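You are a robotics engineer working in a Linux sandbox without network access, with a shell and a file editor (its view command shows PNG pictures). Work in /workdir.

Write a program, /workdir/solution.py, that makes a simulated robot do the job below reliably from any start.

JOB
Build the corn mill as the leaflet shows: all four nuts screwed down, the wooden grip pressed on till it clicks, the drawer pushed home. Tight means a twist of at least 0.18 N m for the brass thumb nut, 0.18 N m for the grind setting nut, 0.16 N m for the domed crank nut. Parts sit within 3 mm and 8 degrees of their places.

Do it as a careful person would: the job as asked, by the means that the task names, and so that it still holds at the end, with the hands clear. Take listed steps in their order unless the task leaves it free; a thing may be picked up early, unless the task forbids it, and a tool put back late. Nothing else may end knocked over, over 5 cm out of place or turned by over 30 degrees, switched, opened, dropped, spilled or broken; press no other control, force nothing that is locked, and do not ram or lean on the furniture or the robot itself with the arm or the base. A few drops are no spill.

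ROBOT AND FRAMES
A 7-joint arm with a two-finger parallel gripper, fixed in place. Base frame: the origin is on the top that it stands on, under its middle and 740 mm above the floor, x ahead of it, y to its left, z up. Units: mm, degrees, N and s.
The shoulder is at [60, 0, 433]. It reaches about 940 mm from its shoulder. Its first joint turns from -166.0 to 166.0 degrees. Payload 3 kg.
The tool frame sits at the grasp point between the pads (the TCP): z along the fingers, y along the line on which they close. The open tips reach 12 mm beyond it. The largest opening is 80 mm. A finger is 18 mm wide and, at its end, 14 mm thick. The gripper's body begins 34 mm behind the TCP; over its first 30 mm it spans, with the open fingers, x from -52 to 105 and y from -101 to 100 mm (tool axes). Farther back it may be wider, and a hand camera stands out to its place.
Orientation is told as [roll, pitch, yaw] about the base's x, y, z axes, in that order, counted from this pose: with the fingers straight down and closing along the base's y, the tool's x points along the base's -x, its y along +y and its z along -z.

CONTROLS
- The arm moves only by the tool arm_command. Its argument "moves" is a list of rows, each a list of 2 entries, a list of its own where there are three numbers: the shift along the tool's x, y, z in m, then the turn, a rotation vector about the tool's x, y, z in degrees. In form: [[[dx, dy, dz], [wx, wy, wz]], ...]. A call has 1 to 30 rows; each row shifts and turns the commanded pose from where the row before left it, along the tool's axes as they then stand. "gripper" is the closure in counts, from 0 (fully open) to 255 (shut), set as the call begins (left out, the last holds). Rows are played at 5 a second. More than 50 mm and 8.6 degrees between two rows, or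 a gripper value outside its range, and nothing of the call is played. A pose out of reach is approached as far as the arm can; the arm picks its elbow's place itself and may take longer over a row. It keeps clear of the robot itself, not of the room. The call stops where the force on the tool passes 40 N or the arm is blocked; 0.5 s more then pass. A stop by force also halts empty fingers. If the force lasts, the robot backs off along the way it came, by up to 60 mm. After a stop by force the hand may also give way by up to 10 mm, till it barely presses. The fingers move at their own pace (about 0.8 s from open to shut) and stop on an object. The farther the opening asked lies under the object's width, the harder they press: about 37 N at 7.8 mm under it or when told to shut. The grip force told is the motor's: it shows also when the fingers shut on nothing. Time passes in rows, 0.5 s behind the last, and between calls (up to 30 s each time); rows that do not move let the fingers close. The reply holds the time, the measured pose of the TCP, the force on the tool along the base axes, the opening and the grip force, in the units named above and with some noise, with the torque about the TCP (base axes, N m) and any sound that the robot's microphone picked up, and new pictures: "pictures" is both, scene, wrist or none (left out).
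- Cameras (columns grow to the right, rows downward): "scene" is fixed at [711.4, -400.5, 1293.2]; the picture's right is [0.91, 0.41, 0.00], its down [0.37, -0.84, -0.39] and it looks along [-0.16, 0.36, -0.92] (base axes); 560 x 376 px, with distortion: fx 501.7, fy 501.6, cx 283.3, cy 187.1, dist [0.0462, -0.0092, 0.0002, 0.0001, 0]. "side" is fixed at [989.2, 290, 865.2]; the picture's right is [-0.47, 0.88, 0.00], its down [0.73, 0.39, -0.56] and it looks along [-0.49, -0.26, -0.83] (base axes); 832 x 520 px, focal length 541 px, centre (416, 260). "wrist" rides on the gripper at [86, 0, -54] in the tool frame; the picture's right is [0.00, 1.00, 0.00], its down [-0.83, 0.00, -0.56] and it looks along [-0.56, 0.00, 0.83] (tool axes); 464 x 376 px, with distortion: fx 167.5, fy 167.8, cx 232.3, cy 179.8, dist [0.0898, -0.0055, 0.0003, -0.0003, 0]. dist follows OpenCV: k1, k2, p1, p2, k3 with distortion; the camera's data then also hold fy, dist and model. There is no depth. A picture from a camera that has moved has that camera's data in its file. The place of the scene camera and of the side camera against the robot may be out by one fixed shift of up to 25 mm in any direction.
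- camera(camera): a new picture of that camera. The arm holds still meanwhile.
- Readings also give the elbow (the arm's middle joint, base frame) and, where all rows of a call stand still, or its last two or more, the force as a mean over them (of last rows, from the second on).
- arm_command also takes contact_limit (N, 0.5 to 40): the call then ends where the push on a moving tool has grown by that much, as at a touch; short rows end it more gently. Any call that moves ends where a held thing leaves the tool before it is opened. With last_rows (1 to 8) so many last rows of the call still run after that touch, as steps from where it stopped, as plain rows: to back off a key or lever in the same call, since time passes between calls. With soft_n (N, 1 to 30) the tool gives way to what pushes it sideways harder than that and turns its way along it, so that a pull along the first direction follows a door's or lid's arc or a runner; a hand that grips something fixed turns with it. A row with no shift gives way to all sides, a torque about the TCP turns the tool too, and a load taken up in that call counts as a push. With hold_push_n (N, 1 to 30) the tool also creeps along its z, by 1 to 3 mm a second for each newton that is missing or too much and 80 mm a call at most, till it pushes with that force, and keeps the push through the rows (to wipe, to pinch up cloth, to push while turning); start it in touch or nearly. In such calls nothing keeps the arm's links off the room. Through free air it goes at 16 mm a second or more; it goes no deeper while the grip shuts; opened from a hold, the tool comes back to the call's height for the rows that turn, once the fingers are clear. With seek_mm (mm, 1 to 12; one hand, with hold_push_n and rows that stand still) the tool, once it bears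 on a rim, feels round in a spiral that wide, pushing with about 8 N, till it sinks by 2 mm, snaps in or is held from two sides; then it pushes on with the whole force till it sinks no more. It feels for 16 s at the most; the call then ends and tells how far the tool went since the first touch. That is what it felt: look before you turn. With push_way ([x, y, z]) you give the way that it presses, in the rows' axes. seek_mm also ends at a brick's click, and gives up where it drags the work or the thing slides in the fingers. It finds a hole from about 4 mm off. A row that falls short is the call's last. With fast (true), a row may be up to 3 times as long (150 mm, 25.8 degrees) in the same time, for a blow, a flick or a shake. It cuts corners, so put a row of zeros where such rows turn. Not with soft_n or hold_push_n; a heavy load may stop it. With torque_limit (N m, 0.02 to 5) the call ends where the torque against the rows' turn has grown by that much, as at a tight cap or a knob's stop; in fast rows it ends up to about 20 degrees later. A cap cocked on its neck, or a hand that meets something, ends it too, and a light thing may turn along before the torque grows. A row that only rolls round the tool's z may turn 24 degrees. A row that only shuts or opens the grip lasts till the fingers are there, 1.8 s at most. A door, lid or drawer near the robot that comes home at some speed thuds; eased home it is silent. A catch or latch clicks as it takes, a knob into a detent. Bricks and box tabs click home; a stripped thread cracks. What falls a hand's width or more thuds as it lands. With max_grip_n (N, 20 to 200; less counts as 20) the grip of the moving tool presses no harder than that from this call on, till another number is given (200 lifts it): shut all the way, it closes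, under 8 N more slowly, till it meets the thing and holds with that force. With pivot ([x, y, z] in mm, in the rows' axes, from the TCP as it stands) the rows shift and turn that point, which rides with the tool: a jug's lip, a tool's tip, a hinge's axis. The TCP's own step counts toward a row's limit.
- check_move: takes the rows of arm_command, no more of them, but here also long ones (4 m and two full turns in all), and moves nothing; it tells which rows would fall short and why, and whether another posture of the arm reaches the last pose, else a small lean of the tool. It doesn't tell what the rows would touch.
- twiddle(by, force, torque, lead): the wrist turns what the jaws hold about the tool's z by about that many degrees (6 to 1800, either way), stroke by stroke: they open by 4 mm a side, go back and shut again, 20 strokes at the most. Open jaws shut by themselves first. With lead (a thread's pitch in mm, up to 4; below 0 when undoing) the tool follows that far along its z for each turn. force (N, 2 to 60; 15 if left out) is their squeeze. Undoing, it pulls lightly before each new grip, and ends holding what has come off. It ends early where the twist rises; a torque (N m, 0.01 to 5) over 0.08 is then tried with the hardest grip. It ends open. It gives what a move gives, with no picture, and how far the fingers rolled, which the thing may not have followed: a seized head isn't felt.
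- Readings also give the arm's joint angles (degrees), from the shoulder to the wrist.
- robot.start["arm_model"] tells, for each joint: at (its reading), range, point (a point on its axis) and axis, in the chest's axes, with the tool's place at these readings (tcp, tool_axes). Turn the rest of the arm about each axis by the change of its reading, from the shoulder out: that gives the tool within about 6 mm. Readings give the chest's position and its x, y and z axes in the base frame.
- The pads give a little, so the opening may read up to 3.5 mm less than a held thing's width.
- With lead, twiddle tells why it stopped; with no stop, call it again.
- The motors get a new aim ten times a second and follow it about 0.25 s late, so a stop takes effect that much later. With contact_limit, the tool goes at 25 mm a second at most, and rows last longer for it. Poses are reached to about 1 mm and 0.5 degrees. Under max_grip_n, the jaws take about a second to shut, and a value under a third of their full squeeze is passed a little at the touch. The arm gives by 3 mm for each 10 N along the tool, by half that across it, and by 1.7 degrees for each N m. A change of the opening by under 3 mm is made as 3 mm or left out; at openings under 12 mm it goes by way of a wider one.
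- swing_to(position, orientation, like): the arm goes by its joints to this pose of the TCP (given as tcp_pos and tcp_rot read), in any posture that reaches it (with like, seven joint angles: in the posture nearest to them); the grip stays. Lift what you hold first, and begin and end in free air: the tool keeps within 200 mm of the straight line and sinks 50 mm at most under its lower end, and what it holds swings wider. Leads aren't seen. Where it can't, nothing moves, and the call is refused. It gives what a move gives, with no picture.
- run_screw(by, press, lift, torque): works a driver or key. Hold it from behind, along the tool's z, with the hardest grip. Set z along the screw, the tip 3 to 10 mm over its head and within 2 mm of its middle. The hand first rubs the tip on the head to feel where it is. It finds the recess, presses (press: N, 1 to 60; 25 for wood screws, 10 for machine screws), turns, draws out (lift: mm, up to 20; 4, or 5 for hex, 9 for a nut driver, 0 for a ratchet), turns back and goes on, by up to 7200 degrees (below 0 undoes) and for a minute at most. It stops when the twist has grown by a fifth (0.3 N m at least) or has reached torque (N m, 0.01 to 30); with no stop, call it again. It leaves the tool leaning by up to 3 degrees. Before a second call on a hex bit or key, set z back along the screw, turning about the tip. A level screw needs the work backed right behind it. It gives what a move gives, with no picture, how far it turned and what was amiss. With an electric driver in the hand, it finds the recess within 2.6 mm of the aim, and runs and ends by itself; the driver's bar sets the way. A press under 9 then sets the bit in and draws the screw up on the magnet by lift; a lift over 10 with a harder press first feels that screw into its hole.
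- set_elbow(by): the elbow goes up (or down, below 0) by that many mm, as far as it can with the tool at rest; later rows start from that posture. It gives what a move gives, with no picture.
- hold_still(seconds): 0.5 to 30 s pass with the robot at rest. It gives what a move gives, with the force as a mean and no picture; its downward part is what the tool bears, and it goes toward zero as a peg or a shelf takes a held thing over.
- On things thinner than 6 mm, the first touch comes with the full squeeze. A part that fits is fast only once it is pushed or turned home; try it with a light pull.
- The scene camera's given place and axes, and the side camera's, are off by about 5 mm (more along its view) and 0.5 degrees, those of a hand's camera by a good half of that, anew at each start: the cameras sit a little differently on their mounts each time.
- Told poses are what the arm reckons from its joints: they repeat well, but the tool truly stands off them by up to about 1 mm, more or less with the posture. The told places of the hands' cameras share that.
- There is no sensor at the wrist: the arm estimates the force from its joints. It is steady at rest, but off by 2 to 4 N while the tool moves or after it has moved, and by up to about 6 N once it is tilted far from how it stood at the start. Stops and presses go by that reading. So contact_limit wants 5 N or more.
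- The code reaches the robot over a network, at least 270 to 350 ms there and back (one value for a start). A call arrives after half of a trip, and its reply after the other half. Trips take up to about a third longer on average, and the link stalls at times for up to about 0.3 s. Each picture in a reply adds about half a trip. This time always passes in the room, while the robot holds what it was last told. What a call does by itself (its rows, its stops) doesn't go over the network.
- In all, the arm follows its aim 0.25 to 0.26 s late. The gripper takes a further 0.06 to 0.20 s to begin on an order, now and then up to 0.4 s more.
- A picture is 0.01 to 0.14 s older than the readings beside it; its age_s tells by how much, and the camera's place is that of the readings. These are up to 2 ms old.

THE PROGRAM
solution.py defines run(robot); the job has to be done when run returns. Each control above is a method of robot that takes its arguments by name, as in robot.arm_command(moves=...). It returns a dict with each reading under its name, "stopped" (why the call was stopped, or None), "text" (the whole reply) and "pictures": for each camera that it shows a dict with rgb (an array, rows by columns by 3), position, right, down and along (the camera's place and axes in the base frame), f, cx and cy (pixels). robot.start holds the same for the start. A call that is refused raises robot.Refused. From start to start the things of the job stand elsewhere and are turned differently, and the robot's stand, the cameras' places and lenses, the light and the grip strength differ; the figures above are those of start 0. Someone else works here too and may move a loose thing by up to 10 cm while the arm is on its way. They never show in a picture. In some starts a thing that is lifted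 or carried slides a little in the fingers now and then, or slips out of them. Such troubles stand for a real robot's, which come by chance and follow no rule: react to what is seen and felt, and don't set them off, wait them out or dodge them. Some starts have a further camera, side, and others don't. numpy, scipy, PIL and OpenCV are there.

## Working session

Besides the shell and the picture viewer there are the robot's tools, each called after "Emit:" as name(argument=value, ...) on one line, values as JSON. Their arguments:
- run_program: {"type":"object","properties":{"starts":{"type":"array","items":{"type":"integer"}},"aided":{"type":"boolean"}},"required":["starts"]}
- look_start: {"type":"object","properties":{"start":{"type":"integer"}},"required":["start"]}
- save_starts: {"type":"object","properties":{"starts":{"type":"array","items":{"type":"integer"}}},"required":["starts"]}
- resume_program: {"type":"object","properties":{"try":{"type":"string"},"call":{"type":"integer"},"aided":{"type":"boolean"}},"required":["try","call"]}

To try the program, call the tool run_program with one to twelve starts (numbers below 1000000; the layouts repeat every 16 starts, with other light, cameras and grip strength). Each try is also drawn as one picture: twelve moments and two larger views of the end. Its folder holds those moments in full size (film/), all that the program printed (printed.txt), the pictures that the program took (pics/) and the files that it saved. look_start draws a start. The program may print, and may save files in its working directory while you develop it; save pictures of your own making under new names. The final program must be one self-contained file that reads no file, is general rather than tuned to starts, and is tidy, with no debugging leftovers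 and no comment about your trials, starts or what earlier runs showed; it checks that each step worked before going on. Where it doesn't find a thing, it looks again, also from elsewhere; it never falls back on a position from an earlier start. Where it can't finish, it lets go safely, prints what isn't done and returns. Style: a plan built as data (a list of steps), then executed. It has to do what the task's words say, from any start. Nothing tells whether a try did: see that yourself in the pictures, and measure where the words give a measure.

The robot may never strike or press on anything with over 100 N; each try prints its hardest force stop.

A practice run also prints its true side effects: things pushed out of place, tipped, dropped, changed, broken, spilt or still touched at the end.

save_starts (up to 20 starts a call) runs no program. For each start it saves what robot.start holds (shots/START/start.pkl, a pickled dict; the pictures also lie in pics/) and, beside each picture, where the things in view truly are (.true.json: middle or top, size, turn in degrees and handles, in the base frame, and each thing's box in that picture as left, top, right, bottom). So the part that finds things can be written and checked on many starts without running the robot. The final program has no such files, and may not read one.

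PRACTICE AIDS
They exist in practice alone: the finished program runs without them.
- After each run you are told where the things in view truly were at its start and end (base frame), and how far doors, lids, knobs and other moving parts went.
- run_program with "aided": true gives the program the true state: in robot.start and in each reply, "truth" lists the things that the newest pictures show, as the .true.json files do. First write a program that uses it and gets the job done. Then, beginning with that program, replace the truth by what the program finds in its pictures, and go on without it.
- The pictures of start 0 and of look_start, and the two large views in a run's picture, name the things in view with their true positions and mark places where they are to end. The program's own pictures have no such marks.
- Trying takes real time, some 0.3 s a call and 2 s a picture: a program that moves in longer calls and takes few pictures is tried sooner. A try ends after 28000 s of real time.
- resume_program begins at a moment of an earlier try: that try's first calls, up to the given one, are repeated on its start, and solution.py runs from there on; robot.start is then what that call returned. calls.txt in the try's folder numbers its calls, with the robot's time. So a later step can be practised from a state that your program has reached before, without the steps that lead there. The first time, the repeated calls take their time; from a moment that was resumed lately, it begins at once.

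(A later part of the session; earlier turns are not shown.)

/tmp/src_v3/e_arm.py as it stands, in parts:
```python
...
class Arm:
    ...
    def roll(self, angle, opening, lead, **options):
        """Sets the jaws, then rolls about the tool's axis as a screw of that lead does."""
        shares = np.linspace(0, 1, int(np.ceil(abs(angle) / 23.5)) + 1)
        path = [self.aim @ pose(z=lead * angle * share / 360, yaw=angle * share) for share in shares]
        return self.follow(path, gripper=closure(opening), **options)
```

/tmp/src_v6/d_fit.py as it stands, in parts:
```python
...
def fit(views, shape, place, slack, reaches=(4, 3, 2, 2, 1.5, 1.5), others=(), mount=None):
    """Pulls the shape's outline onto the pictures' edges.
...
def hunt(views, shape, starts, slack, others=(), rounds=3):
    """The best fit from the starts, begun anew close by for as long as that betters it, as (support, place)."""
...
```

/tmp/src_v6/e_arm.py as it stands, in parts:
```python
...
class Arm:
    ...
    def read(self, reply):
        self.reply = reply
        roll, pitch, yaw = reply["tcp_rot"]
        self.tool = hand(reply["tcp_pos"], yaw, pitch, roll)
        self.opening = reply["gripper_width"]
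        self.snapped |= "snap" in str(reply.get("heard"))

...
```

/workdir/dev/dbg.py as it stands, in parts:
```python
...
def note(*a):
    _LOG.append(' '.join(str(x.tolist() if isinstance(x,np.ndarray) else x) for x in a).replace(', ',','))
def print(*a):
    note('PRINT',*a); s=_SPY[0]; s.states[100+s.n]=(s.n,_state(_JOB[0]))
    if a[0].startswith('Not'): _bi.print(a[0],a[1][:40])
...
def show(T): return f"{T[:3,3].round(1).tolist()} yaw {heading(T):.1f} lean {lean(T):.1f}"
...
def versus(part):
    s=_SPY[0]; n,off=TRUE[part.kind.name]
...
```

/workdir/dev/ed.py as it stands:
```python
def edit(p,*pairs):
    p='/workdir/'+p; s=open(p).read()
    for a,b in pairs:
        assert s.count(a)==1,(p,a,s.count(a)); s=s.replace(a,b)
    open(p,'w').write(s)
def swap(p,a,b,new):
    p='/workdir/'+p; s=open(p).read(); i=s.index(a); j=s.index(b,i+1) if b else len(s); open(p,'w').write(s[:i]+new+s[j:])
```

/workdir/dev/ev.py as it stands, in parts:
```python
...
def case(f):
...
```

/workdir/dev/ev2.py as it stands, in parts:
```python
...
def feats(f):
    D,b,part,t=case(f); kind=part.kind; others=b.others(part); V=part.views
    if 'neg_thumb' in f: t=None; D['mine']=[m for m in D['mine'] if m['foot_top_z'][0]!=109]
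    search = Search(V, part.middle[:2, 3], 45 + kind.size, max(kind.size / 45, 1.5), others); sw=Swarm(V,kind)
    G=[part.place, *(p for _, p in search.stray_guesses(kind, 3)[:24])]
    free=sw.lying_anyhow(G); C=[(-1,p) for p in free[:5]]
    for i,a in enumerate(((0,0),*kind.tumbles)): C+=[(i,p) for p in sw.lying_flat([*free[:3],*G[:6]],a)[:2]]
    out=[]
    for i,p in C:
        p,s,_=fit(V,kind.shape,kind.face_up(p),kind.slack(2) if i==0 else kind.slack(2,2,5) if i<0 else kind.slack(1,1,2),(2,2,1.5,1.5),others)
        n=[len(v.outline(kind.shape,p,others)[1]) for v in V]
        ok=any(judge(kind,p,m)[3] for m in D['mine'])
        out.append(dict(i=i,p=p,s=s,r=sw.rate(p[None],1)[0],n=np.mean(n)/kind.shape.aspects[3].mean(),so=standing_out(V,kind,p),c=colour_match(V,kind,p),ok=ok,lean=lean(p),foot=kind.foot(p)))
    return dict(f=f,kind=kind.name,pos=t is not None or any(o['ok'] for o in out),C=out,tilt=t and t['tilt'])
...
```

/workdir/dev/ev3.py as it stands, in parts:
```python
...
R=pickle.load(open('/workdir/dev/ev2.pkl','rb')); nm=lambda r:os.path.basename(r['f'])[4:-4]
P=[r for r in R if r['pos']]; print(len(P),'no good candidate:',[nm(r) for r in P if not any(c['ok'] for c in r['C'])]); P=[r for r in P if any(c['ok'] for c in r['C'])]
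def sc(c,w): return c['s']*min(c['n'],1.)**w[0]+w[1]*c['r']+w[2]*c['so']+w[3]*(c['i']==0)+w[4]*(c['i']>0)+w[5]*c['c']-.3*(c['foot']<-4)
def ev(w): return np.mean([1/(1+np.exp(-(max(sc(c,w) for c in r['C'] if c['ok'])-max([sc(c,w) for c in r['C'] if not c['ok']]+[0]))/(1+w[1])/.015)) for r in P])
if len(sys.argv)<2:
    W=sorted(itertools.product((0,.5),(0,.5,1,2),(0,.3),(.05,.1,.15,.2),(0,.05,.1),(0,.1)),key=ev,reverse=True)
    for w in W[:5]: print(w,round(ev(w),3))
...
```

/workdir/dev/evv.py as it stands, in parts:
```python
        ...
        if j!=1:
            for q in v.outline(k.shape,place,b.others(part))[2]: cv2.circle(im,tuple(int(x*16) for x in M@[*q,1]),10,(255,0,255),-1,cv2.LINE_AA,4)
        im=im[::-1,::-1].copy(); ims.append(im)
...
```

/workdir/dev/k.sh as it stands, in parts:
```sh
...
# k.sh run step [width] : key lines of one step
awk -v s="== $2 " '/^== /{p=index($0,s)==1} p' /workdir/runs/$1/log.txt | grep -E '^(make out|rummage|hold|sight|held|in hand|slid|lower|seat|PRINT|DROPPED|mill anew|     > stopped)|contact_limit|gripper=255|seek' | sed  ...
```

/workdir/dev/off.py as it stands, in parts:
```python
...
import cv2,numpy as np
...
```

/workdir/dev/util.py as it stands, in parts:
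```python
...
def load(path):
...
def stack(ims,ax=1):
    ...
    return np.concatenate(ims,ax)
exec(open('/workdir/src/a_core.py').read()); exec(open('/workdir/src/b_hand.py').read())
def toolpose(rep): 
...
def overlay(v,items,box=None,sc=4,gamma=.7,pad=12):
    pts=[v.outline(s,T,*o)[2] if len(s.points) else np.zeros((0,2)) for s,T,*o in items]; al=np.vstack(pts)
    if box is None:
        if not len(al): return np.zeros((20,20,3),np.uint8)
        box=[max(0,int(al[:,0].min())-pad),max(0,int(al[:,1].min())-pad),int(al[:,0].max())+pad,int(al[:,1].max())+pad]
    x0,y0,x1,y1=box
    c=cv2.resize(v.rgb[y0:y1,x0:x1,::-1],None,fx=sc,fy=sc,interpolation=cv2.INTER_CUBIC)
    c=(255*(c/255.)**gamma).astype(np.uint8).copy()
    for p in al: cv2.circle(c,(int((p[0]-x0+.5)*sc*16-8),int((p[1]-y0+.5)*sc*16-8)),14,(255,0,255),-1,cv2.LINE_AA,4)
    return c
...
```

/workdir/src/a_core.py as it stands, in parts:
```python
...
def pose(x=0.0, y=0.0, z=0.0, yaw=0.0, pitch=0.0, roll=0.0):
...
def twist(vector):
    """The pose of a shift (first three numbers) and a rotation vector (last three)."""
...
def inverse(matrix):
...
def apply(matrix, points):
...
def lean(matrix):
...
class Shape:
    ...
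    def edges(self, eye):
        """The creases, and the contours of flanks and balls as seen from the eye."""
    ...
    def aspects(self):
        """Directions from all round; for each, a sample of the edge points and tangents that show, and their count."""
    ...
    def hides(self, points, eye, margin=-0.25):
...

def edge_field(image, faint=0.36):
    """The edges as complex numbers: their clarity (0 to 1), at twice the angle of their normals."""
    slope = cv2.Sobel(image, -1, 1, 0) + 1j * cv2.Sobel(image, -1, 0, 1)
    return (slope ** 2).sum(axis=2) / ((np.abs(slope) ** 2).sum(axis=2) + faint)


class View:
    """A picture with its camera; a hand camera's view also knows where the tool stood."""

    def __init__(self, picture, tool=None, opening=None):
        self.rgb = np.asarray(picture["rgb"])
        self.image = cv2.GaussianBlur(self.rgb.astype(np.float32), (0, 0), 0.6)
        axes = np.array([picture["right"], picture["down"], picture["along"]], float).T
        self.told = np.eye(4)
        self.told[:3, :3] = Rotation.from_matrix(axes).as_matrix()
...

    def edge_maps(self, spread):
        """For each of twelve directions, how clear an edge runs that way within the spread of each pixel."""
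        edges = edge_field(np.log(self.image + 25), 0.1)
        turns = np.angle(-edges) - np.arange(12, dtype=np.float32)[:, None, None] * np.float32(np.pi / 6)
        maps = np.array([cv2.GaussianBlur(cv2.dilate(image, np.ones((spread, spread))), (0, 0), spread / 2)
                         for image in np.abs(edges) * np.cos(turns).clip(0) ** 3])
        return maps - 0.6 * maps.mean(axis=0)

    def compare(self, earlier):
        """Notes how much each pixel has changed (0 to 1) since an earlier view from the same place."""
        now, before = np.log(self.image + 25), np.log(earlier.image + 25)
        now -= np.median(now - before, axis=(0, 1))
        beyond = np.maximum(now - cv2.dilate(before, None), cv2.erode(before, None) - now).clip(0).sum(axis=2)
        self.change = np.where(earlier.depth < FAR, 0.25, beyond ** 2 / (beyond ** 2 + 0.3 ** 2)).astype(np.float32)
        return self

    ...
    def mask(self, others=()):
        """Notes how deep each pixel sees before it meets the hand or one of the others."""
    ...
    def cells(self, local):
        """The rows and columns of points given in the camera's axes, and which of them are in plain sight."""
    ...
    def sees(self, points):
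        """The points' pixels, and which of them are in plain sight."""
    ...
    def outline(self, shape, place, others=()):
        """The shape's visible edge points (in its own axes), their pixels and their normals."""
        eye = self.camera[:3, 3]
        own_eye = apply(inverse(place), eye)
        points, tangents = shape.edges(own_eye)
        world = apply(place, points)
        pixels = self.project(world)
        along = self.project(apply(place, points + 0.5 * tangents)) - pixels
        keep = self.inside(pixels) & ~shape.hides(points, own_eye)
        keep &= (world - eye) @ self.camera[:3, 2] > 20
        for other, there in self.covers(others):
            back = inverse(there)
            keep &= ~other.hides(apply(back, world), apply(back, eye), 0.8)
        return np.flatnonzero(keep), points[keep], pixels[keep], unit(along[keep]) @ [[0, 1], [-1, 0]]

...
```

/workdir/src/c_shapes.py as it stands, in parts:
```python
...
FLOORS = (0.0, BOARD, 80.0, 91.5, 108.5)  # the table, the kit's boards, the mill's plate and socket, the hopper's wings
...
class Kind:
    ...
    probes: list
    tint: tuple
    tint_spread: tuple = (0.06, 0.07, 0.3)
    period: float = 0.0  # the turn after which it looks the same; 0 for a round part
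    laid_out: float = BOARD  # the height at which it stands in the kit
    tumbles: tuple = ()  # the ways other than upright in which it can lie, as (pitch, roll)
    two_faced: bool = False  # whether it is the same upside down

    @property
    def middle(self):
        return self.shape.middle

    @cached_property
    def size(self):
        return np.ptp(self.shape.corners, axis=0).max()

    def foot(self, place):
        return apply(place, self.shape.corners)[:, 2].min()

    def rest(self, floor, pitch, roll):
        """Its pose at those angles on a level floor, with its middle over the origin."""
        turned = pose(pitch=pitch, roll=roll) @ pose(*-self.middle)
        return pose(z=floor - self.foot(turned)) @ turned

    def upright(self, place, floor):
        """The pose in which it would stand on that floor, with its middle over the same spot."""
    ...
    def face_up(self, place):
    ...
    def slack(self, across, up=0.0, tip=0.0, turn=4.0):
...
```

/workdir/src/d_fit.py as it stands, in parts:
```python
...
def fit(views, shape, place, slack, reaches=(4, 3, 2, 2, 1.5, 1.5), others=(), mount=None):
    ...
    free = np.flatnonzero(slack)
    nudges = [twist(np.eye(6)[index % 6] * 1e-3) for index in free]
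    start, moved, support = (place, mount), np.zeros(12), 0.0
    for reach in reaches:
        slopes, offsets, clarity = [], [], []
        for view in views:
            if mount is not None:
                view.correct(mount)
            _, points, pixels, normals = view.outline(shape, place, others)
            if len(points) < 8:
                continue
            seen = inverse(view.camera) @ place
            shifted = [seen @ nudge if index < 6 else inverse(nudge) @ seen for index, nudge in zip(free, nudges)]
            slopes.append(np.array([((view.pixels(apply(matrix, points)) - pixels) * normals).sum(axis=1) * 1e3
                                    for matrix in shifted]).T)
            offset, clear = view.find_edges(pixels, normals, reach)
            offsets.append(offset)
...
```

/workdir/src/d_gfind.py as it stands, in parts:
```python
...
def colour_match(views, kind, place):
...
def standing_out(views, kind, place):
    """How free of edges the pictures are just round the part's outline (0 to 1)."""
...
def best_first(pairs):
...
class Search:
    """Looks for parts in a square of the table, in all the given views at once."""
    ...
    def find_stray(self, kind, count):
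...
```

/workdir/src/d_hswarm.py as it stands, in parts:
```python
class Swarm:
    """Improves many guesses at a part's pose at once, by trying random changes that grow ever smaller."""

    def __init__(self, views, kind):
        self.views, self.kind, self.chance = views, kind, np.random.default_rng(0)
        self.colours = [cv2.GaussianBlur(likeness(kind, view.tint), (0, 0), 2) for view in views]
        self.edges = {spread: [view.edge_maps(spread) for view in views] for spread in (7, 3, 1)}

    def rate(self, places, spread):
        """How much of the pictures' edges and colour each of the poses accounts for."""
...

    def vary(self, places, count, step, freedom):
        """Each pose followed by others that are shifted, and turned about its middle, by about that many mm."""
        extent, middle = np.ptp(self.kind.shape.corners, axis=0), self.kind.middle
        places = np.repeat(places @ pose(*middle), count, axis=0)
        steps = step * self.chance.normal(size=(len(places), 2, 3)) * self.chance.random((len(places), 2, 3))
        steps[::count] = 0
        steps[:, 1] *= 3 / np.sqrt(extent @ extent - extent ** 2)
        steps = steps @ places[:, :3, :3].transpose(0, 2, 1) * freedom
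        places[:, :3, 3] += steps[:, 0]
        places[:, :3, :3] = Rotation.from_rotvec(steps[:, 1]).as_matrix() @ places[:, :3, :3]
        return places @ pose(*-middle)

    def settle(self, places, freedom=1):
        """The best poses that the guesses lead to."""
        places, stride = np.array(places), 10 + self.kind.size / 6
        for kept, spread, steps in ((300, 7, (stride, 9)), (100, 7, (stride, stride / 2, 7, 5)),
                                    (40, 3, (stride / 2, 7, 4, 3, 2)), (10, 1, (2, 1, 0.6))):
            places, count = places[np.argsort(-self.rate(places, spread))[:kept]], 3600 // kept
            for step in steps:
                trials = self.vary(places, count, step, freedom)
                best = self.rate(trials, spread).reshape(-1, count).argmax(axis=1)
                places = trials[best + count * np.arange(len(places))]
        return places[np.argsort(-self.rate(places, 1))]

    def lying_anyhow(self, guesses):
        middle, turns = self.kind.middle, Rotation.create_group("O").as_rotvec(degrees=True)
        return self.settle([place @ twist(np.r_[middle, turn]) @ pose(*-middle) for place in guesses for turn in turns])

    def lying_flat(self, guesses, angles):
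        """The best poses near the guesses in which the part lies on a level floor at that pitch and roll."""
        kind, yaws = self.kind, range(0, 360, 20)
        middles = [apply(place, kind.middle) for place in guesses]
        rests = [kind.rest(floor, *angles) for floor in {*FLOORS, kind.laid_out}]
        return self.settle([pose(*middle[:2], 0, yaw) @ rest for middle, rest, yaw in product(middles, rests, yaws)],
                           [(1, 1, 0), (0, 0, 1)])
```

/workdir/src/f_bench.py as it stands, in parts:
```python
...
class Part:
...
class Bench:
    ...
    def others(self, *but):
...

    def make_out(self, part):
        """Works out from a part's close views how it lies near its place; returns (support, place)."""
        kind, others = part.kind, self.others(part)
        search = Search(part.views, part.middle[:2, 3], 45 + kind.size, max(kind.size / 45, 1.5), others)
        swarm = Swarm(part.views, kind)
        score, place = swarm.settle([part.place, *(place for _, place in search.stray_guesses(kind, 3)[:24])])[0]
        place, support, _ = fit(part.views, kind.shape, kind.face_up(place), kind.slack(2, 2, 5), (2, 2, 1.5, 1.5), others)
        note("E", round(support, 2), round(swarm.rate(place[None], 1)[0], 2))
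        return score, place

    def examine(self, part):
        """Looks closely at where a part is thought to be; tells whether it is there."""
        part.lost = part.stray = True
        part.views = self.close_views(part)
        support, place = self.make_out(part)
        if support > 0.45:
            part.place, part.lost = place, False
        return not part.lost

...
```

View /workdir/dev/t.png

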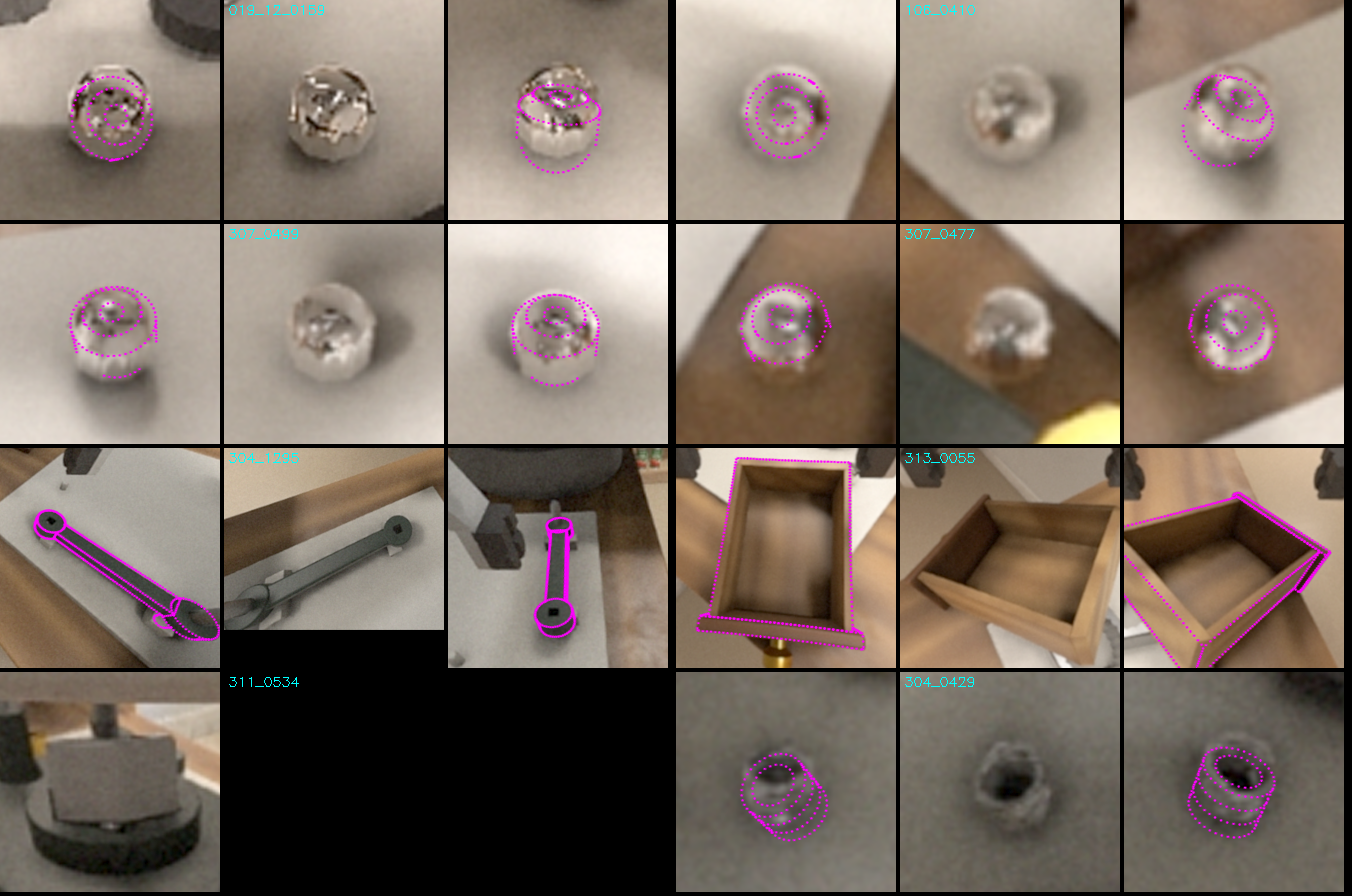

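```bash
cd /workdir && grep -E "^(calibration|found|mill|leaflet)" runs/023_start304/log.txt | cut -c1-150 | head -16; for r in runs/02[023]*; do [ -f $r/log.txt ] && echo "${r##*start} $(grep -m1 ^calibration $r/log.txt | sed 's/.*lean 0.0//') $(grep -m1 '^found crank' $r/log.txt | cut -c13-50) $(grep -m2 '^sight crank' $r/log.txt | cut -d' ' -f3 | tr '\n' ' ')"; done | sed 's/np.float64//g'
```

```text
mill [np.float64(0.4),np.float64(0.33),np.float64(0.14),np.float64(0.13)]
calibration [528.5,-90.1,0.0] yaw -164.7 lean 0.0 [0.54,0.49] [1.36,2.35,-1.51,-0.24,0.05,-0.1]
leaflet 0.35 [-15.4,136.8,0.0] yaw -14.8 lean 0.0
found hopper 0.38 TRUE[-0.0,-2.1,0.0] y-0
found drawer 0.43 TRUE[2.8,-2.1,0.0] y-1
found cone burr 0.53 TRUE[0.7,1.4,0.0]
found ring burr 0.38 TRUE[1.8,-0.2,0.0] y0
found grind nut 0.44 TRUE[1.0,1.4,0.0]
found wooden grip 0.38 TRUE[2.4,1.6,0.0]
found thumb nut 0.54 TRUE[2.2,1.4,0.0]
found thumb nut 0.36 TRUE[2.7,1.1,0.0]
found spring 0.49 TRUE[1.7,0.1,0.0]
found domed nut 0.35 TRUE[1.4,-2.3,0.0]
101  [0.63,0.58] [-0.59,0.55,0.96,-0.39,0.46,0.24] 0.41 TRUE[-1.5,1.4,0.0] y0 0.83 0.69 
103  [0.51,0.48] [-1.38,1.22,-0.01,-0.33,0.01,0.08] 0.34 TRUE[-0.1,2.1,0.0] y0 0.74 0.62 
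105  [0.58,0.53] [1.39,2.92,-1.02,-0.3,0.18,0.11] 0.4 TRUE[-0.2,0.1,0.0] y0 0.75 0.69 
106  [0.56,0.52] [1.66,2.21,1.36,-0.28,0.05,0.07] 0.35 TRUE[-0.2,0.5,0.0] y1 
107  [0.71,0.67] [0.68,-5.0,-1.37,-0.27,-0.05,0.28] 0.47 TRUE[-0.2,-0.3,0.0] y0 0.79 0.72 
108  [0.58,0.54] [-1.83,1.64,-1.43,-0.1,-0.14,0.02] 0.27 TRUE[0.7,0.8,0.0] y1 0.7 0.58 
110  [0.66,0.7] [2.52,1.15,-0.35,-0.25,0.07,0.07] 0.43 TRUE[-0.7,1.0,0.0] y1 
111  [0.63,0.6] [-2.23,1.1,-1.34,-0.0,-0.12,0.03] 0.3 TRUE[-1.9,-0.6,0.0] y0 0.83 0.67 
96  [0.64,0.6] [-1.25,1.4,-3.95,-0.03,-0.05,0.03] 0.35 TRUE[-0.8,0.2,0.0] y-0 0.8 0.78 
98  [0.68,0.63] [1.57,-1.17,1.66,-0.1,0.02,-0.1] 0.31 TRUE[0.3,2.1,0.0] y0 0.85 0.83 
99  [0.66,0.62] [-3.62,3.46,-1.4,-0.43,0.26,0.27] 0.39 TRUE[0.6,1.2,0.0] y1 0.85 0.77 
106  [0.56,0.52] [1.52,2.16,1.04,-0.31,0.13,-0.01] 0.36 TRUE[-0.0,0.2,0.0] y0 0.82 0.72 
110  [0.7,0.65] [2.4,1.28,-0.43,-0.22,0.12,0.02] 0.42 TRUE[-0.6,1.1,0.0] y0 
200  [0.51,0.56] [1.37,0.87,-5.09,-0.47,-0.11,-0.14] 0.37 TRUE[-1.0,0.5,0.0] y1 0.8 0.64 
202  [0.56,0.5] [0.19,-2.45,-0.03,-0.27,0.14,0.04] 0.31 TRUE[1.7,-0.1,0.0] y-0 0.79 0.7 
203  [0.62,0.57] [2.19,2.35,0.74,-0.51,0.13,0.0] 0.41 TRUE[-0.6,0.8,0.0] y0 0.78 0.7 
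204  [0.68,0.63] [-1.13,0.2,-2.97,-0.02,-0.0,0.1] 0.36 TRUE[0.3,0.2,0.0] y1 0.86 0.74 
205  [0.61,0.58] [0.44,2.63,4.72,-0.0,-0.11,-0.17] 0.35 TRUE[0.7,0.6,0.0] y-0 0.77 0.73 
210  [0.57,0.52] [0.76,2.14,0.2,-0.61,0.36,0.15] 0.28 TRUE[1.4,0.6,0.0] y0 0.79 0.69 
211  [0.58,0.54] [-0.73,-0.39,1.2,-0.3,0.21,0.04] 0.33 TRUE[1.7,1.3,0.0] y1 0.76 0.74 
212  [0.68,0.65] [-2.81,2.33,-2.02,-0.15,-0.03,0.17] 0.45 TRUE[-0.2,0.1,0.0] y0 0.81 0.67 
214  [0.61,0.56] [2.78,-2.46,-2.61,-0.5,0.15,-0.03] 0.38 TRUE[-0.1,0.8,0.0] y-0 0.81 0.71 
97  [0.61,0.56] [-0.03,0.06,-3.73,-0.62,0.11,0.07] 0.42 TRUE[-0.4,-0.7,0.0] y-0 0.8 0.69 
110  [0.65,0.7] [2.36,1.01,-0.45,-0.28,0.15,-0.02] 0.43 TRUE[-0.2,1.2,0.0] y0 0.84 0.81 
300  [0.67,0.64] [-1.06,2.61,4.56,-0.31,0.05,0.07] 0.3 TRUE[1.7,0.6,0.0] y1 
301  [0.69,0.63] [1.69,-1.53,1.82,-0.0,0.13,0.16] 0.38 TRUE[-1.6,1.1,0.0] y-0 
303  [0.6,0.55] [1.11,3.07,-3.59,-0.44,0.01,-0.05] 0.27 TRUE[-1.1,-0.6,0.0] y-0 
304  [0.54,0.49] [1.36,2.35,-1.51,-0.24,0.05,-0.1]  0.44 0.44 
305  [0.63,0.6] [-1.88,-1.41,3.84,-0.08,0.07,0.11] 0.41 TRUE[-1.3,0.6,0.0] y-0 0.83 0.66 
306  [0.64,0.59] [0.85,0.71,-6.21,-0.41,0.02,-0.08] 0.29 TRUE[-0.7,1.3,0.0] y0 
307  [0.66,0.61] [-2.24,-0.6,-0.93,-0.36,0.23,0.06] 0.3 TRUE[0.5,0.8,0.0] y1 0.82 0.78 
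309  [0.6,0.58] [-2.31,0.54,3.59,-0.58,0.08,0.23] 0.39 TRUE[-1.7,1.3,0.0] y1 
311  [0.55,0.52] [-1.23,1.35,4.99,-0.5,0.07,0.12] 0.31 TRUE[-1.5,0.7,0.0] y1 
313  [0.61,0.58] [-0.83,1.23,2.88,-0.7,0.06,0.16] 0.41 TRUE[0.4,0.1,0.0] y0 
314  [0.69,0.63] [1.32,1.1,5.61,-0.08,0.14,0.08] 0.46 TRUE[-0.7,0.8,0.0] y0 0.85 0.8 
```

```bash
cd /workdir && grep -h -E "^(DROPPED|LIES)" runs/018*/log.txt | awk '/^DROPPED/{k=$2} /^LIES/{print k,$2}' | python3 -c "
import sys,collections
D=collections.defaultdict(list)
for l in sys.stdin:
    k,v=l.split(); v=eval(v); D[k].append(f'{v[0][1]}@{v[0][0][2]:.0f}' if v else '-')
for k in D: print(k,*D[k])"
python3 - <<'E'
import sys; sys.path.insert(0,'/workdir/dev')
from ed import *
edit('src/d_hswarm.py',('''        return self.settle([place @ twist(np.r_[middle, turn]) @ pose(*-middle) for place in guesses for turn in turns])''',
'''        places = [place @ twist(np.r_[middle, turn]) @ pose(*-middle) for place in guesses for turn in turns]
        return self.settle([place for place in places if self.kind.tumbles or lean(place) < 45])'''),
('''            places, count = places[np.argsort(-self.rate(places, spread))[:kept]], 3600 // kept''',
'''            places, count = places[np.resize(np.argsort(-self.rate(places, spread)), kept)], 3600 // kept'''),
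('''trials[best + count * np.arange(len(places))]''','''trials[best + count * np.arange(kept)]'''),
('(300, 7, (stride, 9))','(300, 7, (stride, stride, 9))'))
swap('dev/ev2.py','    out=[]','        n=[','''    out=[]; C+=[(0,kind.upright(free[0],fl)) for fl in {*FLOORS,kind.laid_out} if abs(fl-kind.foot(free[0]))<12]
    for i,p in C:
        s,p=hunt(V,kind.shape,[kind.face_up(p)],kind.slack(2,.3) if i==0 else kind.slack(2,2,5) if i<0 else kind.slack(1,1,2),others,2*(i==0))
''')
E
python3 dev/ev2.py pos_ && python3 dev/ev3.py
```

```text
drawer 0@31 6@28
spring 0@16 180@8 0@88 90@88 0@100
ring 90@34 0@20 0@92 26@104
cone 10@118 99@21 60@28 22@111 99@21
hopper 4@35 22@69
thumb 0@8 0@8 0@16 0@16 0@16 90@21 90@21
grind 0@16 0@16 18@13 180@117
crank 0@14 0@32 0@22 6@19 0@22 92@12 0@22
domed 90@20 90@20 153@12 138@122
wooden 0@27 0@27 0@27 76@13 0@27 0@19 0@27
454.3171389102936
143 no good candidate: ['ring_023_311_0534', 'spring_019_5_0175', 'spring_019_5_0205', 'spring_019_5_0212', 'thumb_023_309_0384']
(0, 0, 0.3, 0.05, 0.1, 0) 0.933
(0.5, 0, 0.3, 0.05, 0.1, 0) 0.931
(0, 0.5, 0.3, 0.05, 0.1, 0) 0.931
(0.5, 0.5, 0.3, 0.05, 0.1, 0) 0.929
(0, 0, 0, 0.05, 0.1, 0) 0.928
drawer_023_313_0345 BEST i-1 s0.61 r0.29 n0.8 so0.75 c0.8 L161 f-1 | TRUE i-1 s0.57 r0.34 n0.9 so0.74 c0.9 L19 f-0
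domed_023_307_0477 BEST i3 s0.50 r0.19 n1.2 so0.69 c0.7 L151 f-1 | TRUE i0 s0.44 r0.26 n0.6 so0.71 c0.5 L0 f0
hopper_019_14_0078 BEST i-1 s0.26 r0.12 n0.8 so0.69 c0.6 L30 f7 | TRUE i-1 s0.20 r0.14 n0.8 so0.68 c0.7 L38 f8
thumb_019_14_0144 BEST i-1 s0.75 r0.31 n0.6 so0.48 c0.8 L14 f-1 | TRUE i1 s0.60 r0.26 n0.6 so0.49 c0.8 L39 f0
thumb_023_303_0344 BEST i0 s0.69 r0.30 n0.8 so0.60 c0.5 L0 f109 | TRUE i-1 s0.61 r0.36 n1.1 so0.60 c0.5 L177 f113
thumb_023_303_0454 BEST i0 s0.67 r0.31 n0.8 so0.59 c0.5 L0 f109 | TRUE i-1 s0.61 r0.33 n1.1 so0.58 c0.6 L177 f114
cone burr ok [81, 95, 99, 104] bad []
crank ok [80, 81, 82, 85, 86, 86, 87] bad [85, 84, 81, 76, 75, 75, 74, 73, 69]
domed nut ok [81, 95, 99, 102, 105] bad [81]
drawer ok [76, 77, 80, 81, 82, 83, 84] bad [83, 71, 69, 68, 60, 57, 55, 55, 54]
grind nut ok [77, 81, 87, 92, 93, 93, 95] bad []
hopper ok [77, 81, 82, 86, 86, 87, 89] bad [62, 53, 46]
ring burr ok [79, 80, 84, 85, 85, 86, 88] bad [72, 71, 69, 69, 69, 68, 68, 64, 64]
spring ok [70, 70, 75, 76, 76, 78, 79] bad [76, 74, 66, 63, 59, 58, 58]
thumb nut ok [65, 82, 83, 85, 87, 90, 90] bad [106, 94, 93, 92, 92, 90, 90, 89, 85]
wooden grip ok [72, 76, 77, 78, 85, 91] bad [64, 64, 60, 59, 58, 56, 46]
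```

```bash
cd /workdir && sed -i "s/-.3\*(c\['foot'\]<-4)/-.3*(c['foot']<-4)-(c.get('x',0))/; s/^P=\[r for r in R if r\['pos'\]\]/[c.update(x=1) for r in R if r['kind'] in('drawer','hopper') for c in r['C'] if c['lean']>80]\nP=[r for r in R if r['pos']]/" dev/ev3.py && python3 dev/ev3.py "(.5,1,.3,.06,.06,.2)" | tail -n +2; python3 - <<'E'
import pickle,numpy as np
from scipy.optimize import minimize
R=pickle.load(open('/workdir/dev/ev2.pkl','rb'))
def sc(c,w=(.5,1,.3,.06,.06,.2)): return c['s']*min(c['n'],1.)**w[0]+w[1]*c['r']+w[2]*c['so']+w[3]*(c['i']==0)+w[4]*(c['i']>0)+w[5]*c['c']-.3*(c['foot']<-4)
B=[(max(r['C'],key=sc),r) for r in R]; B=[(b,r) for b,r in B if b['ok'] or not r['pos']]
X=np.array([[b['s']*min(b['n'],1)**.5,b['r'],b['so'],b['c'],b['i']>=0,1] for b,r in B],float); y=np.array([1 if b['ok'] else -1 for b,r in B])
w=minimize(lambda w:np.log1p(np.exp(-y*(X@w))).sum()+.002*w[:-1]@w[:-1],np.zeros(6)).x; print((w/w[0]).round(2),[(r['f'][16:-4],round(m/w[0],2)) for m,(b,r) in zip(y*(X@w),B) if m<0])
E
```

```text
domed_019_12_0129 BEST i-1 s0.74 r0.34 n0.9 so0.68 c0.8 L62 f5 | TRUE i1 s0.69 r0.27 n0.7 so0.68 c0.9 L42 f8
domed_019_12_0159 BEST i3 s0.59 r0.16 n1.2 so0.57 c0.9 L150 f-1 | TRUE i0 s0.77 r0.19 n0.6 so0.67 c0.5 L0 f8
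domed_022_106_0410 BEST i-1 s0.55 r0.19 n1.2 so0.63 c0.9 L151 f2 | TRUE i0 s0.58 r0.18 n0.6 so0.60 c0.5 L0 f8
domed_023_307_0477 BEST i-1 s0.57 r0.24 n1.2 so0.71 c0.7 L169 f-3 | TRUE i0 s0.44 r0.26 n0.6 so0.71 c0.5 L0 f0
domed_023_307_0499 BEST i-1 s0.54 r0.24 n1.3 so0.67 c0.7 L170 f4 | TRUE i0 s0.70 r0.23 n0.6 so0.66 c0.3 L0 f9
hopper_019_14_0078 BEST i-1 s0.26 r0.12 n0.8 so0.69 c0.6 L30 f7 | TRUE i-1 s0.20 r0.14 n0.8 so0.68 c0.7 L38 f8
spring_019_5_0052 BEST i0 s0.50 r0.10 n1.0 so0.63 c0.7 L0 f0 | TRUE i-1 s0.59 r0.10 n1.0 so0.63 c0.6 L87 f-2
spring_019_5_0097 BEST i0 s0.49 r0.16 n1.0 so0.64 c0.9 L0 f-0 | TRUE i1 s0.47 r0.09 n1.0 so0.64 c1.0 L90 f-1
spring_023_304_0429 BEST i-1 s0.48 r0.23 n1.0 so0.62 c0.9 L29 f-1 | TRUE i0 s0.47 r0.19 n1.0 so0.59 c0.8 L0 f9
spring_023_304_0506 BEST i-1 s0.48 r0.24 n1.0 so0.67 c1.0 L31 f3 | TRUE i0 s0.52 r0.22 n1.0 so0.61 c0.7 L0 f8
thumb_019_14_0144 BEST i-1 s0.75 r0.31 n0.6 so0.48 c0.8 L14 f-1 | TRUE i1 s0.60 r0.26 n0.6 so0.49 c0.8 L39 f0
thumb_023_309_0521 BEST i-1 s0.43 r0.09 n0.7 so0.62 c0.0 L118 f109 | TRUE i2 s0.38 r0.06 n0.6 so0.57 c0.0 L91 f108
cone burr ok [111, 163, 172, 177] bad []
crank ok [129, 130, 133, 134, 135, 137, 139] bad [117, 104, 100, 98, 97, 97, 97, 93, 91]
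domed nut ok [120] bad [139, 117, 117, 112, 112]
drawer ok [120, 130, 133, 135, 136, 137, 139] bad [107, 104, 101, 96, 94, 93, 92, 89, 84]
grind nut ok [113, 114, 116, 127, 141, 150, 152] bad []
hopper ok [133, 142, 147, 152, 160, 160, 160] bad [77, 68, 59]
ring burr ok [122, 134, 136, 137, 137, 137, 138] bad [101, 101, 98, 97, 96, 94, 93, 90, 90]
spring ok [112, 116, 124, 130, 137] bad [112, 108, 108, 100, 98, 93, 88, 87, 85]
thumb nut ok [121, 127, 127, 131, 133, 134, 135] bad [117, 96, 92, 92, 91, 89, 89, 88, 87]
wooden grip ok [102, 111, 118, 123, 124, 143] bad [89, 88, 84, 75, 73, 72, 64]
[ 1.    0.53 -0.53  0.08  0.04 -0.33] []
```

```bash
cd /workdir && cat > /tmp/a.py <<'E'
exec(open('/workdir/dev/ev.py').read().split("if __name__")[0])
ims=[]
for a in ('019_5_0052','019_5_0097'):
    D,b,part,t=case(glob.glob(f'/workdir/dev/ds/*{a}*')[0]); k=part.kind; V=[v.mask(b.others(part)) for v in part.views]; sw=Swarm(V,k)
    P=np.array([pose(*t['centre'][:2],0,y)@k.rest(0,90,0) for y in range(0,180,15)]); r=sw.rate(P,3); print(r.round(2),sw.rate(P,1).round(2),[round(fit(V,k.shape,p,k.slack(1))[1],2) for p in P],[v.sees(np.array([t['centre']]))[1] for v in V])
    ims.append(stack([overlay(v,[(k.shape,P[r.argmax()])],sc=6) for v in V]))
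cv2.imwrite('/workdir/dev/t.png',stack(ims,0))
E
python3 /tmp/a.py
```

```text
[0.14 0.16 0.21 0.25 0.23 0.2  0.18 0.18 0.19 0.23 0.21 0.17] [-0.02  0.02  0.04  0.09  0.06  0.06  0.01  0.02  0.04  0.1   0.05  0.03] [0.42, 0.44, 0.47, 0.53, 0.53, 0.57, 0.46, 0.39, 0.41, 0.45, 0.43, 0.49] [array([ True]), array([ True]), array([ True])]
[0.18 0.17 0.19 0.2  0.22 0.22 0.19 0.2  0.2  0.21 0.21 0.19] [0.02 0.02 0.02 0.06 0.07 0.07 0.04 0.03 0.05 0.07 0.03 0.03] [0.45, 0.44, 0.47, 0.51, 0.45, 0.47, 0.46, 0.42, 0.42, 0.4, 0.43, 0.42] [array([ True]), array([ True]), array([ True])]
```

View /workdir/dev/t.png

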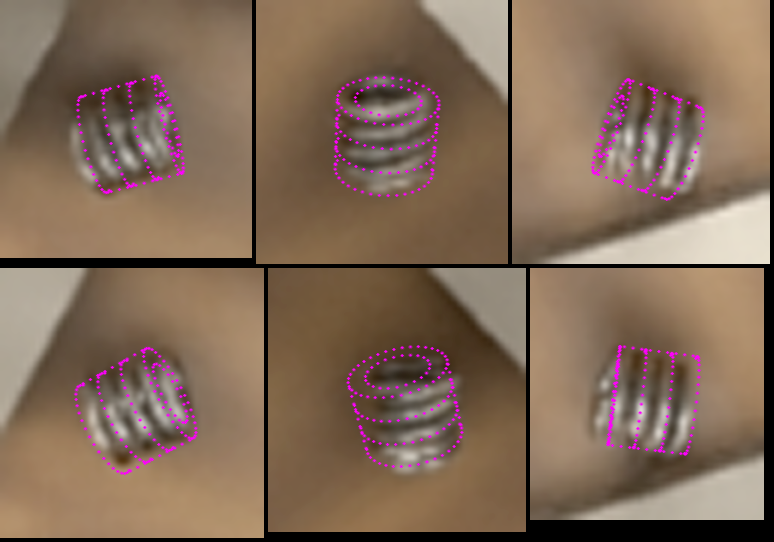

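```bash
cd /workdir && cat > /tmp/a.py <<'E'
exec(open('/workdir/dev/ev.py').read().split("if __name__")[0])
D,b,part,t=case(glob.glob(f'/workdir/dev/ds/*019_5_0052*')[0]); k=part.kind; V=[v.mask(b.others(part)) for v in part.views]; sw=Swarm(V,k)
P=pose(*t['centre'][:2],0,45)@k.rest(0,90,0)
for v,E in zip(V,sw.edges[1]):
    _,pts,pix,n=v.outline(k.shape,P); a=np.int32(np.arctan2(n[:,0],-n[:,1])*12/np.pi+12.5)%12; c,r=(pix+.5).astype(int).T
    print(E[a,r,c].mean().round(2),Swarm([v],k).rate(P[None],1),a[:40:2],E[:,r,c].argmax(0)[:40:2],E[:,r,c].max(0)[:40:4].round(1))
print(k.shape.aspects[3][::20])
E
python3 /tmp/a.py
```

```text
0.2 [0.1294238] [2 8 6 6 5 5 5 4 3 0 7 5 4 3 7 6 5 5 5 5] [ 8  8  1  0  5  5  1  8  2  1 11  5  4  4  3  4  6 10  7  5] [0.3 0.5 0.5 0.5 0.5 0.6 0.8 0.7 0.6 0.6]
0.18 [0.07275192] [ 0  1  2  3  5  8 10 11  0  0  1  2  3  6  8 10 11  0  5  8] [ 6  5 11  4  4  6  7  9 11 11  2  2 11  2  6 10  4 11 11 10] [0.5 0.6 0.4 0.7 0.6 0.7 0.4 0.5 0.4 0.3]
0.15 [0.08206961] [ 3 10  9  8  8  7  7  6  5  2  8  7  7  7  7  6  0  9  8  8] [10  0  0  5  7  8  8  7  7  6  6  7  5  6  5  4  4  1  6  9] [0.6 0.7 0.6 0.6 0.7 0.6 0.7 0.6 0.6 0.6]
[133. 137. 137. 137. 137. 137. 137. 137. 138. 137. 140. 140. 140. 137.
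 137.]
```

```bash
cd /workdir && cp -r src /tmp/src_v7 && python3 - <<'E'
import sys; sys.path.insert(0,'/workdir/dev')
from ed import *
swap('src/a_core.py','    def edge_maps(','    def compare(','')
swap('src/a_core.py','def edge_field(','class View','''def edge_field(image, faint=0.36, blur=0.1):
    """The edges as complex numbers: their clarity (0 to 1), at twice the angle of their normals."""
    x, y = cv2.Sobel(image, -1, 1, 0), cv2.Sobel(image, -1, 0, 1)
    xx, xy, yy = (cv2.GaussianBlur(square.sum(axis=2), (0, 0), blur) for square in (x * x, x * y, y * y))
    return (xx - yy + 2j * xy) / (xx + yy + faint)


''')
swap('src/d_hswarm.py','        self.edges = {','    def vary(','''        self.edges = {blur: [edge_field(np.log(view.image + 25), 0.06 / blur, blur) for view in views]
                      for blur in (3, 1.4, 0.6)}

    def rate(self, places, blur=0.6):
        """How well each of the poses agrees with the pictures' edges and colours."""
        directions, points, tangents, counts = self.kind.shape.aspects
        total = 0.0
        for view, edges, colours in zip(self.views, self.edges[blur], self.colours):
            seen = np.float32(inverse(view.camera) @ places)
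            turns, shifts = seen[:, :3, :3].transpose(0, 2, 1), seen[:, None, :3, 3]
            aspect = ((-(turns * shifts).sum(axis=2) - self.kind.middle) @ directions.T).argmax(axis=1)
            local, along = points[aspect] @ turns + shifts, tangents[aspect] @ turns
            ways = (along[..., :2] * local[..., 2:] - local[..., :2] * along[..., 2:]) @ np.complex64([1j, 1])
            rows, columns, shown = view.cells(local)
            total += ((edges[rows, columns] * ways ** 2).real / (np.abs(ways) ** 2 + 1) * shown).mean(axis=1)
            rows, columns, shown = view.cells(np.float32(self.kind.probes) @ turns + shifts)
            total += 0.2 * ((colours[rows, columns] - 0.2) * shown).mean(axis=1)
        return total / len(self.views)

''')
s=open('/workdir/src/d_hswarm.py').read().replace('spread','blur').replace('(300, 7,','(300, 3,').replace('(100, 7,','(100, 3,').replace('(40, 3,','(40, 1.4,').replace('(10, 1,','(10, 0.6,').replace('self.rate(places, 1)','self.rate(places)'); open('/workdir/src/d_hswarm.py','w').write(s)
edit('dev/ev2.py',("r=sw.rate(p[None],1)[0],n=np.mean(n)/kind.shape.aspects[3].mean()","r=sw.rate(p[None])[0],m=np.mean(n)/kind.shape.aspects[3].mean(),n=sum(n)/sum((~kind.shape.hides(kind.shape.edges(e)[0],e)).sum() for e in [apply(inverse(p),v.camera[:3,3]) for v in V])"))
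edit('dev/ev3.py',("-.3*(c['foot']","+w[6]*np.log(c['m']+.01)-.3*(c['foot']"),("(0,.1)),key","(0,.1),(0,.05,.1)),key"))
E
(python3 dev/ev2.py && python3 dev/ev3.py) > /tmp/ev.txt 2>&1 &
sleep 575; cat /tmp/ev.txt
```

```text
(no output)
```

```bash
while pgrep -f "ev[23].py" >/dev/null; do sleep 5; done; cat /tmp/ev.txt
```

```text
715.4056692123413
143 no good candidate: ['hopper_019_14_0078', 'ring_023_311_0534', 'spring_019_5_0052', 'spring_019_5_0175', 'spring_019_5_0205', 'spring_019_5_0212', 'thumb_023_309_0384', 'wooden_019_12_0308']
(0.5, 0.5, 0.3, 0.05, 0.1, 0.1, 0.1) 0.942
(0.5, 0.5, 0.3, 0.05, 0.1, 0, 0.1) 0.94
(0.5, 0.5, 0.3, 0.05, 0.1, 0, 0.05) 0.94
(0, 0.5, 0.3, 0.05, 0.1, 0.1, 0.1) 0.939
(0.5, 0.5, 0.3, 0.05, 0.1, 0.1, 0.05) 0.939
crank_023_304_1302 BEST i-1 s0.58 r0.76 n1.0 so0.70 c0.9 L179 f-1 | TRUE i0 s0.50 r0.70 n1.0 so0.71 c0.9 L0 f18
crank_023_305_0735 BEST i-1 s0.64 r0.60 n0.9 so0.63 c0.7 L170 f-2 | TRUE i0 s0.41 r0.49 n0.8 so0.61 c0.6 L0 f8
thumb_019_14_0144 BEST i0 s0.58 r0.58 n0.7 so0.48 c0.8 L0 f-0 | TRUE i1 s0.43 r0.52 n0.6 so0.50 c0.8 L40 f0
thumb_023_303_0344 BEST i0 s0.70 r0.66 n0.9 so0.61 c0.6 L0 f109 | TRUE i-1 s0.60 r0.67 n1.0 so0.59 c0.8 L177 f113
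thumb_023_303_0454 BEST i0 s0.69 r0.63 n0.9 so0.58 c0.5 L0 f109 | TRUE i-1 s0.61 r0.70 n1.0 so0.59 c0.7 L177 f114
thumb_023_309_0521 BEST i1 s0.31 r0.36 n0.9 so0.80 c0.4 L38 f92 | TRUE i2 s0.32 r0.21 n0.6 so0.66 c0.0 L90 f109
cone burr ok [109, 148, 154, 160] bad []
crank ok [125, 125, 128, 129, 130, 131, 131] bad [126, 113, 105, 105, 98, 97, 95, 90, 90]
domed nut ok [114, 123, 125, 131, 133, 133] bad []
drawer ok [104, 105, 115, 121, 122, 124, 124] bad [83, 81, 80, 79, 78, 77, 76, 75, 74]
grind nut ok [102, 108, 109, 127, 135, 140, 144] bad []
hopper ok [112, 125, 130, 134, 138, 141, 142] bad [76, 68, 65]
ring burr ok [105, 116, 120, 122, 124, 124, 125] bad [107, 107, 99, 97, 96, 94, 93, 93, 86]
spring ok [106, 110, 111, 111, 113, 119, 122] bad [88, 85, 84, 84, 82, 81, 80, 78]
thumb nut ok [110, 119, 123, 127, 128, 133, 133] bad [127, 122, 98, 97, 95, 88, 88, 86, 86]
wooden grip ok [109, 113, 119, 119, 138] bad [92, 83, 83, 82, 79, 79, 76, 70]
```

```bash
cd /workdir && python3 - <<'E'
import sys; sys.path.insert(0,'/workdir/dev')
from ed import *
swap('src/d_hswarm.py','    def lying_anyhow(',None,'''    def lying_anyhow(self, guesses):
        """The best poses that the guesses lead to when each is taken in all its quarter turns."""
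        middle, turns = self.kind.middle, Rotation.create_group("O").as_rotvec(degrees=True)
        places = [place @ twist(np.r_[middle, turn]) @ pose(*-middle) for place in guesses for turn in turns]
        return self.settle([place for place in places if lean(place) < self.kind.steepest + 15])

    def lying_flat(self, guesses, angles):
        """The best pose near the guesses in which the part lies on a level floor at that pitch and roll."""
        middles = [apply(place, self.kind.middle) for place in guesses]
        starts = product(middles, range(0, 360, 20), [self.kind.rest(floor, *angles) for floor in self.kind.floors])
        return self.settle([pose(x, y, 0, yaw) @ rest for (x, y, _), yaw, rest in starts], [(1, 1, 0), (0, 0, 1)])[0]

    def merit(self, support, place):
        """How convincing a fitted pose is; a part that really lies there comes to 1 or more."""
        shown = np.mean([len(view.outline(self.kind.shape, place, self.others)[0]) for view in self.views])
        shown /= self.kind.shape.aspects[-1].mean()
        unlikely = (lean(place) > self.kind.steepest) or self.kind.foot(place) < -4
        return (support * shown ** 0.25 + 0.5 * self.rate(place[None])[0] + 0.1 * min(shown, 1) - 0.2 * unlikely
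                + 0.3 * standing_out(self.views, self.kind, place))

    def best_fit(self, guesses):
        """The likeliest pose near the guesses, as (merit, place); those that lie flat are preferred."""
        kind, fits = self.kind, []
        loose = [*self.lying_anyhow(guesses)[:3], *guesses[:3]]
        flat = [self.lying_flat(loose + guesses[3:6], angles) for angles in ((0, 0), *kind.tumbles)]
        upright = [kind.upright(loose[0], floor) for floor in kind.floors if abs(floor - kind.foot(loose[0])) < 12]
        for starts, slack, rounds, bonus in ((loose + flat, kind.slack(3, 3, 8), 0, 0.0),
                                             (flat[1:], kind.slack(1, 1, 2), 1, 0.07),
                                             (flat[:1] + upright, kind.slack(2, 0.3), 2, 0.06)):
            for start in starts:
                support, place = hunt(self.views, kind.shape, [kind.face_up(start)], slack, self.others, rounds)
                fits.append((self.merit(support, place) + bonus, place))
        note("E", [(round(100 * merit), round(lean(place))) for merit, place in best_first(fits)[:6]])
        return best_first(fits)[0]
''')
edit('src/d_hswarm.py',('''    def __init__(self, views, kind):
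        self.views, self.kind, self.chance = views, kind, np.random.default_rng(0)''','''    def __init__(self, views, kind, others):
        self.views, self.kind, self.others, self.chance = views, kind, others, np.random.default_rng(0)'''))
edit('src/c_shapes.py',('''    def foot(self, place):''','''    @property
    def floors(self):
        return sorted({*FLOORS, self.laid_out})

    @property
    def steepest(self):
        """The most that it is likely to lean by."""
        return 45 + np.abs(self.tumbles).max(initial=0)

    def foot(self, place):'''))
edit('src/a_core.py',('return np.flatnonzero(keep), points[keep]','return points[keep]'))
edit('src/d_fit.py',('_, points, pixels, normals = view.outline','points, pixels, normals = view.outline'))
edit('dev/util.py',('pts=[v.outline(s,T,*o)[2]','pts=[v.outline(s,T,*o)[1]')); edit('dev/evv.py',('b.others(part))[2]','b.others(part))[1]'))
swap('src/f_bench.py','    def make_out(','    def examine(','''    def make_out(self, part):
        """Works out from a part's close views how it lies near its place; returns (merit, place)."""
        kind, others = part.kind, self.others(part)
        search = Search(part.views, part.middle[:2, 3], 45 + kind.size, max(kind.size / 45, 1.5), others)
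        guesses = [part.place, *(place for _, place in search.find_stray(kind, 3))]
        merit, place = Swarm(part.views, kind, others).best_fit(guesses)
        note("make out", kind.name, round(merit, 2), "col", round(colour_match(part.views, kind, place), 2), show(place), versus(Part(kind, place)))
        return merit, place

''')
edit('src/f_bench.py',('''        support, place = self.make_out(part)
        if support > 0.45:''','''        merit, place = self.make_out(part)
        if merit > 1:'''))
E
python3 dev/ev.py > /tmp/ev.txt 2>&1 &
sleep 575; cat /tmp/ev.txt
```

```text
(no output)
```

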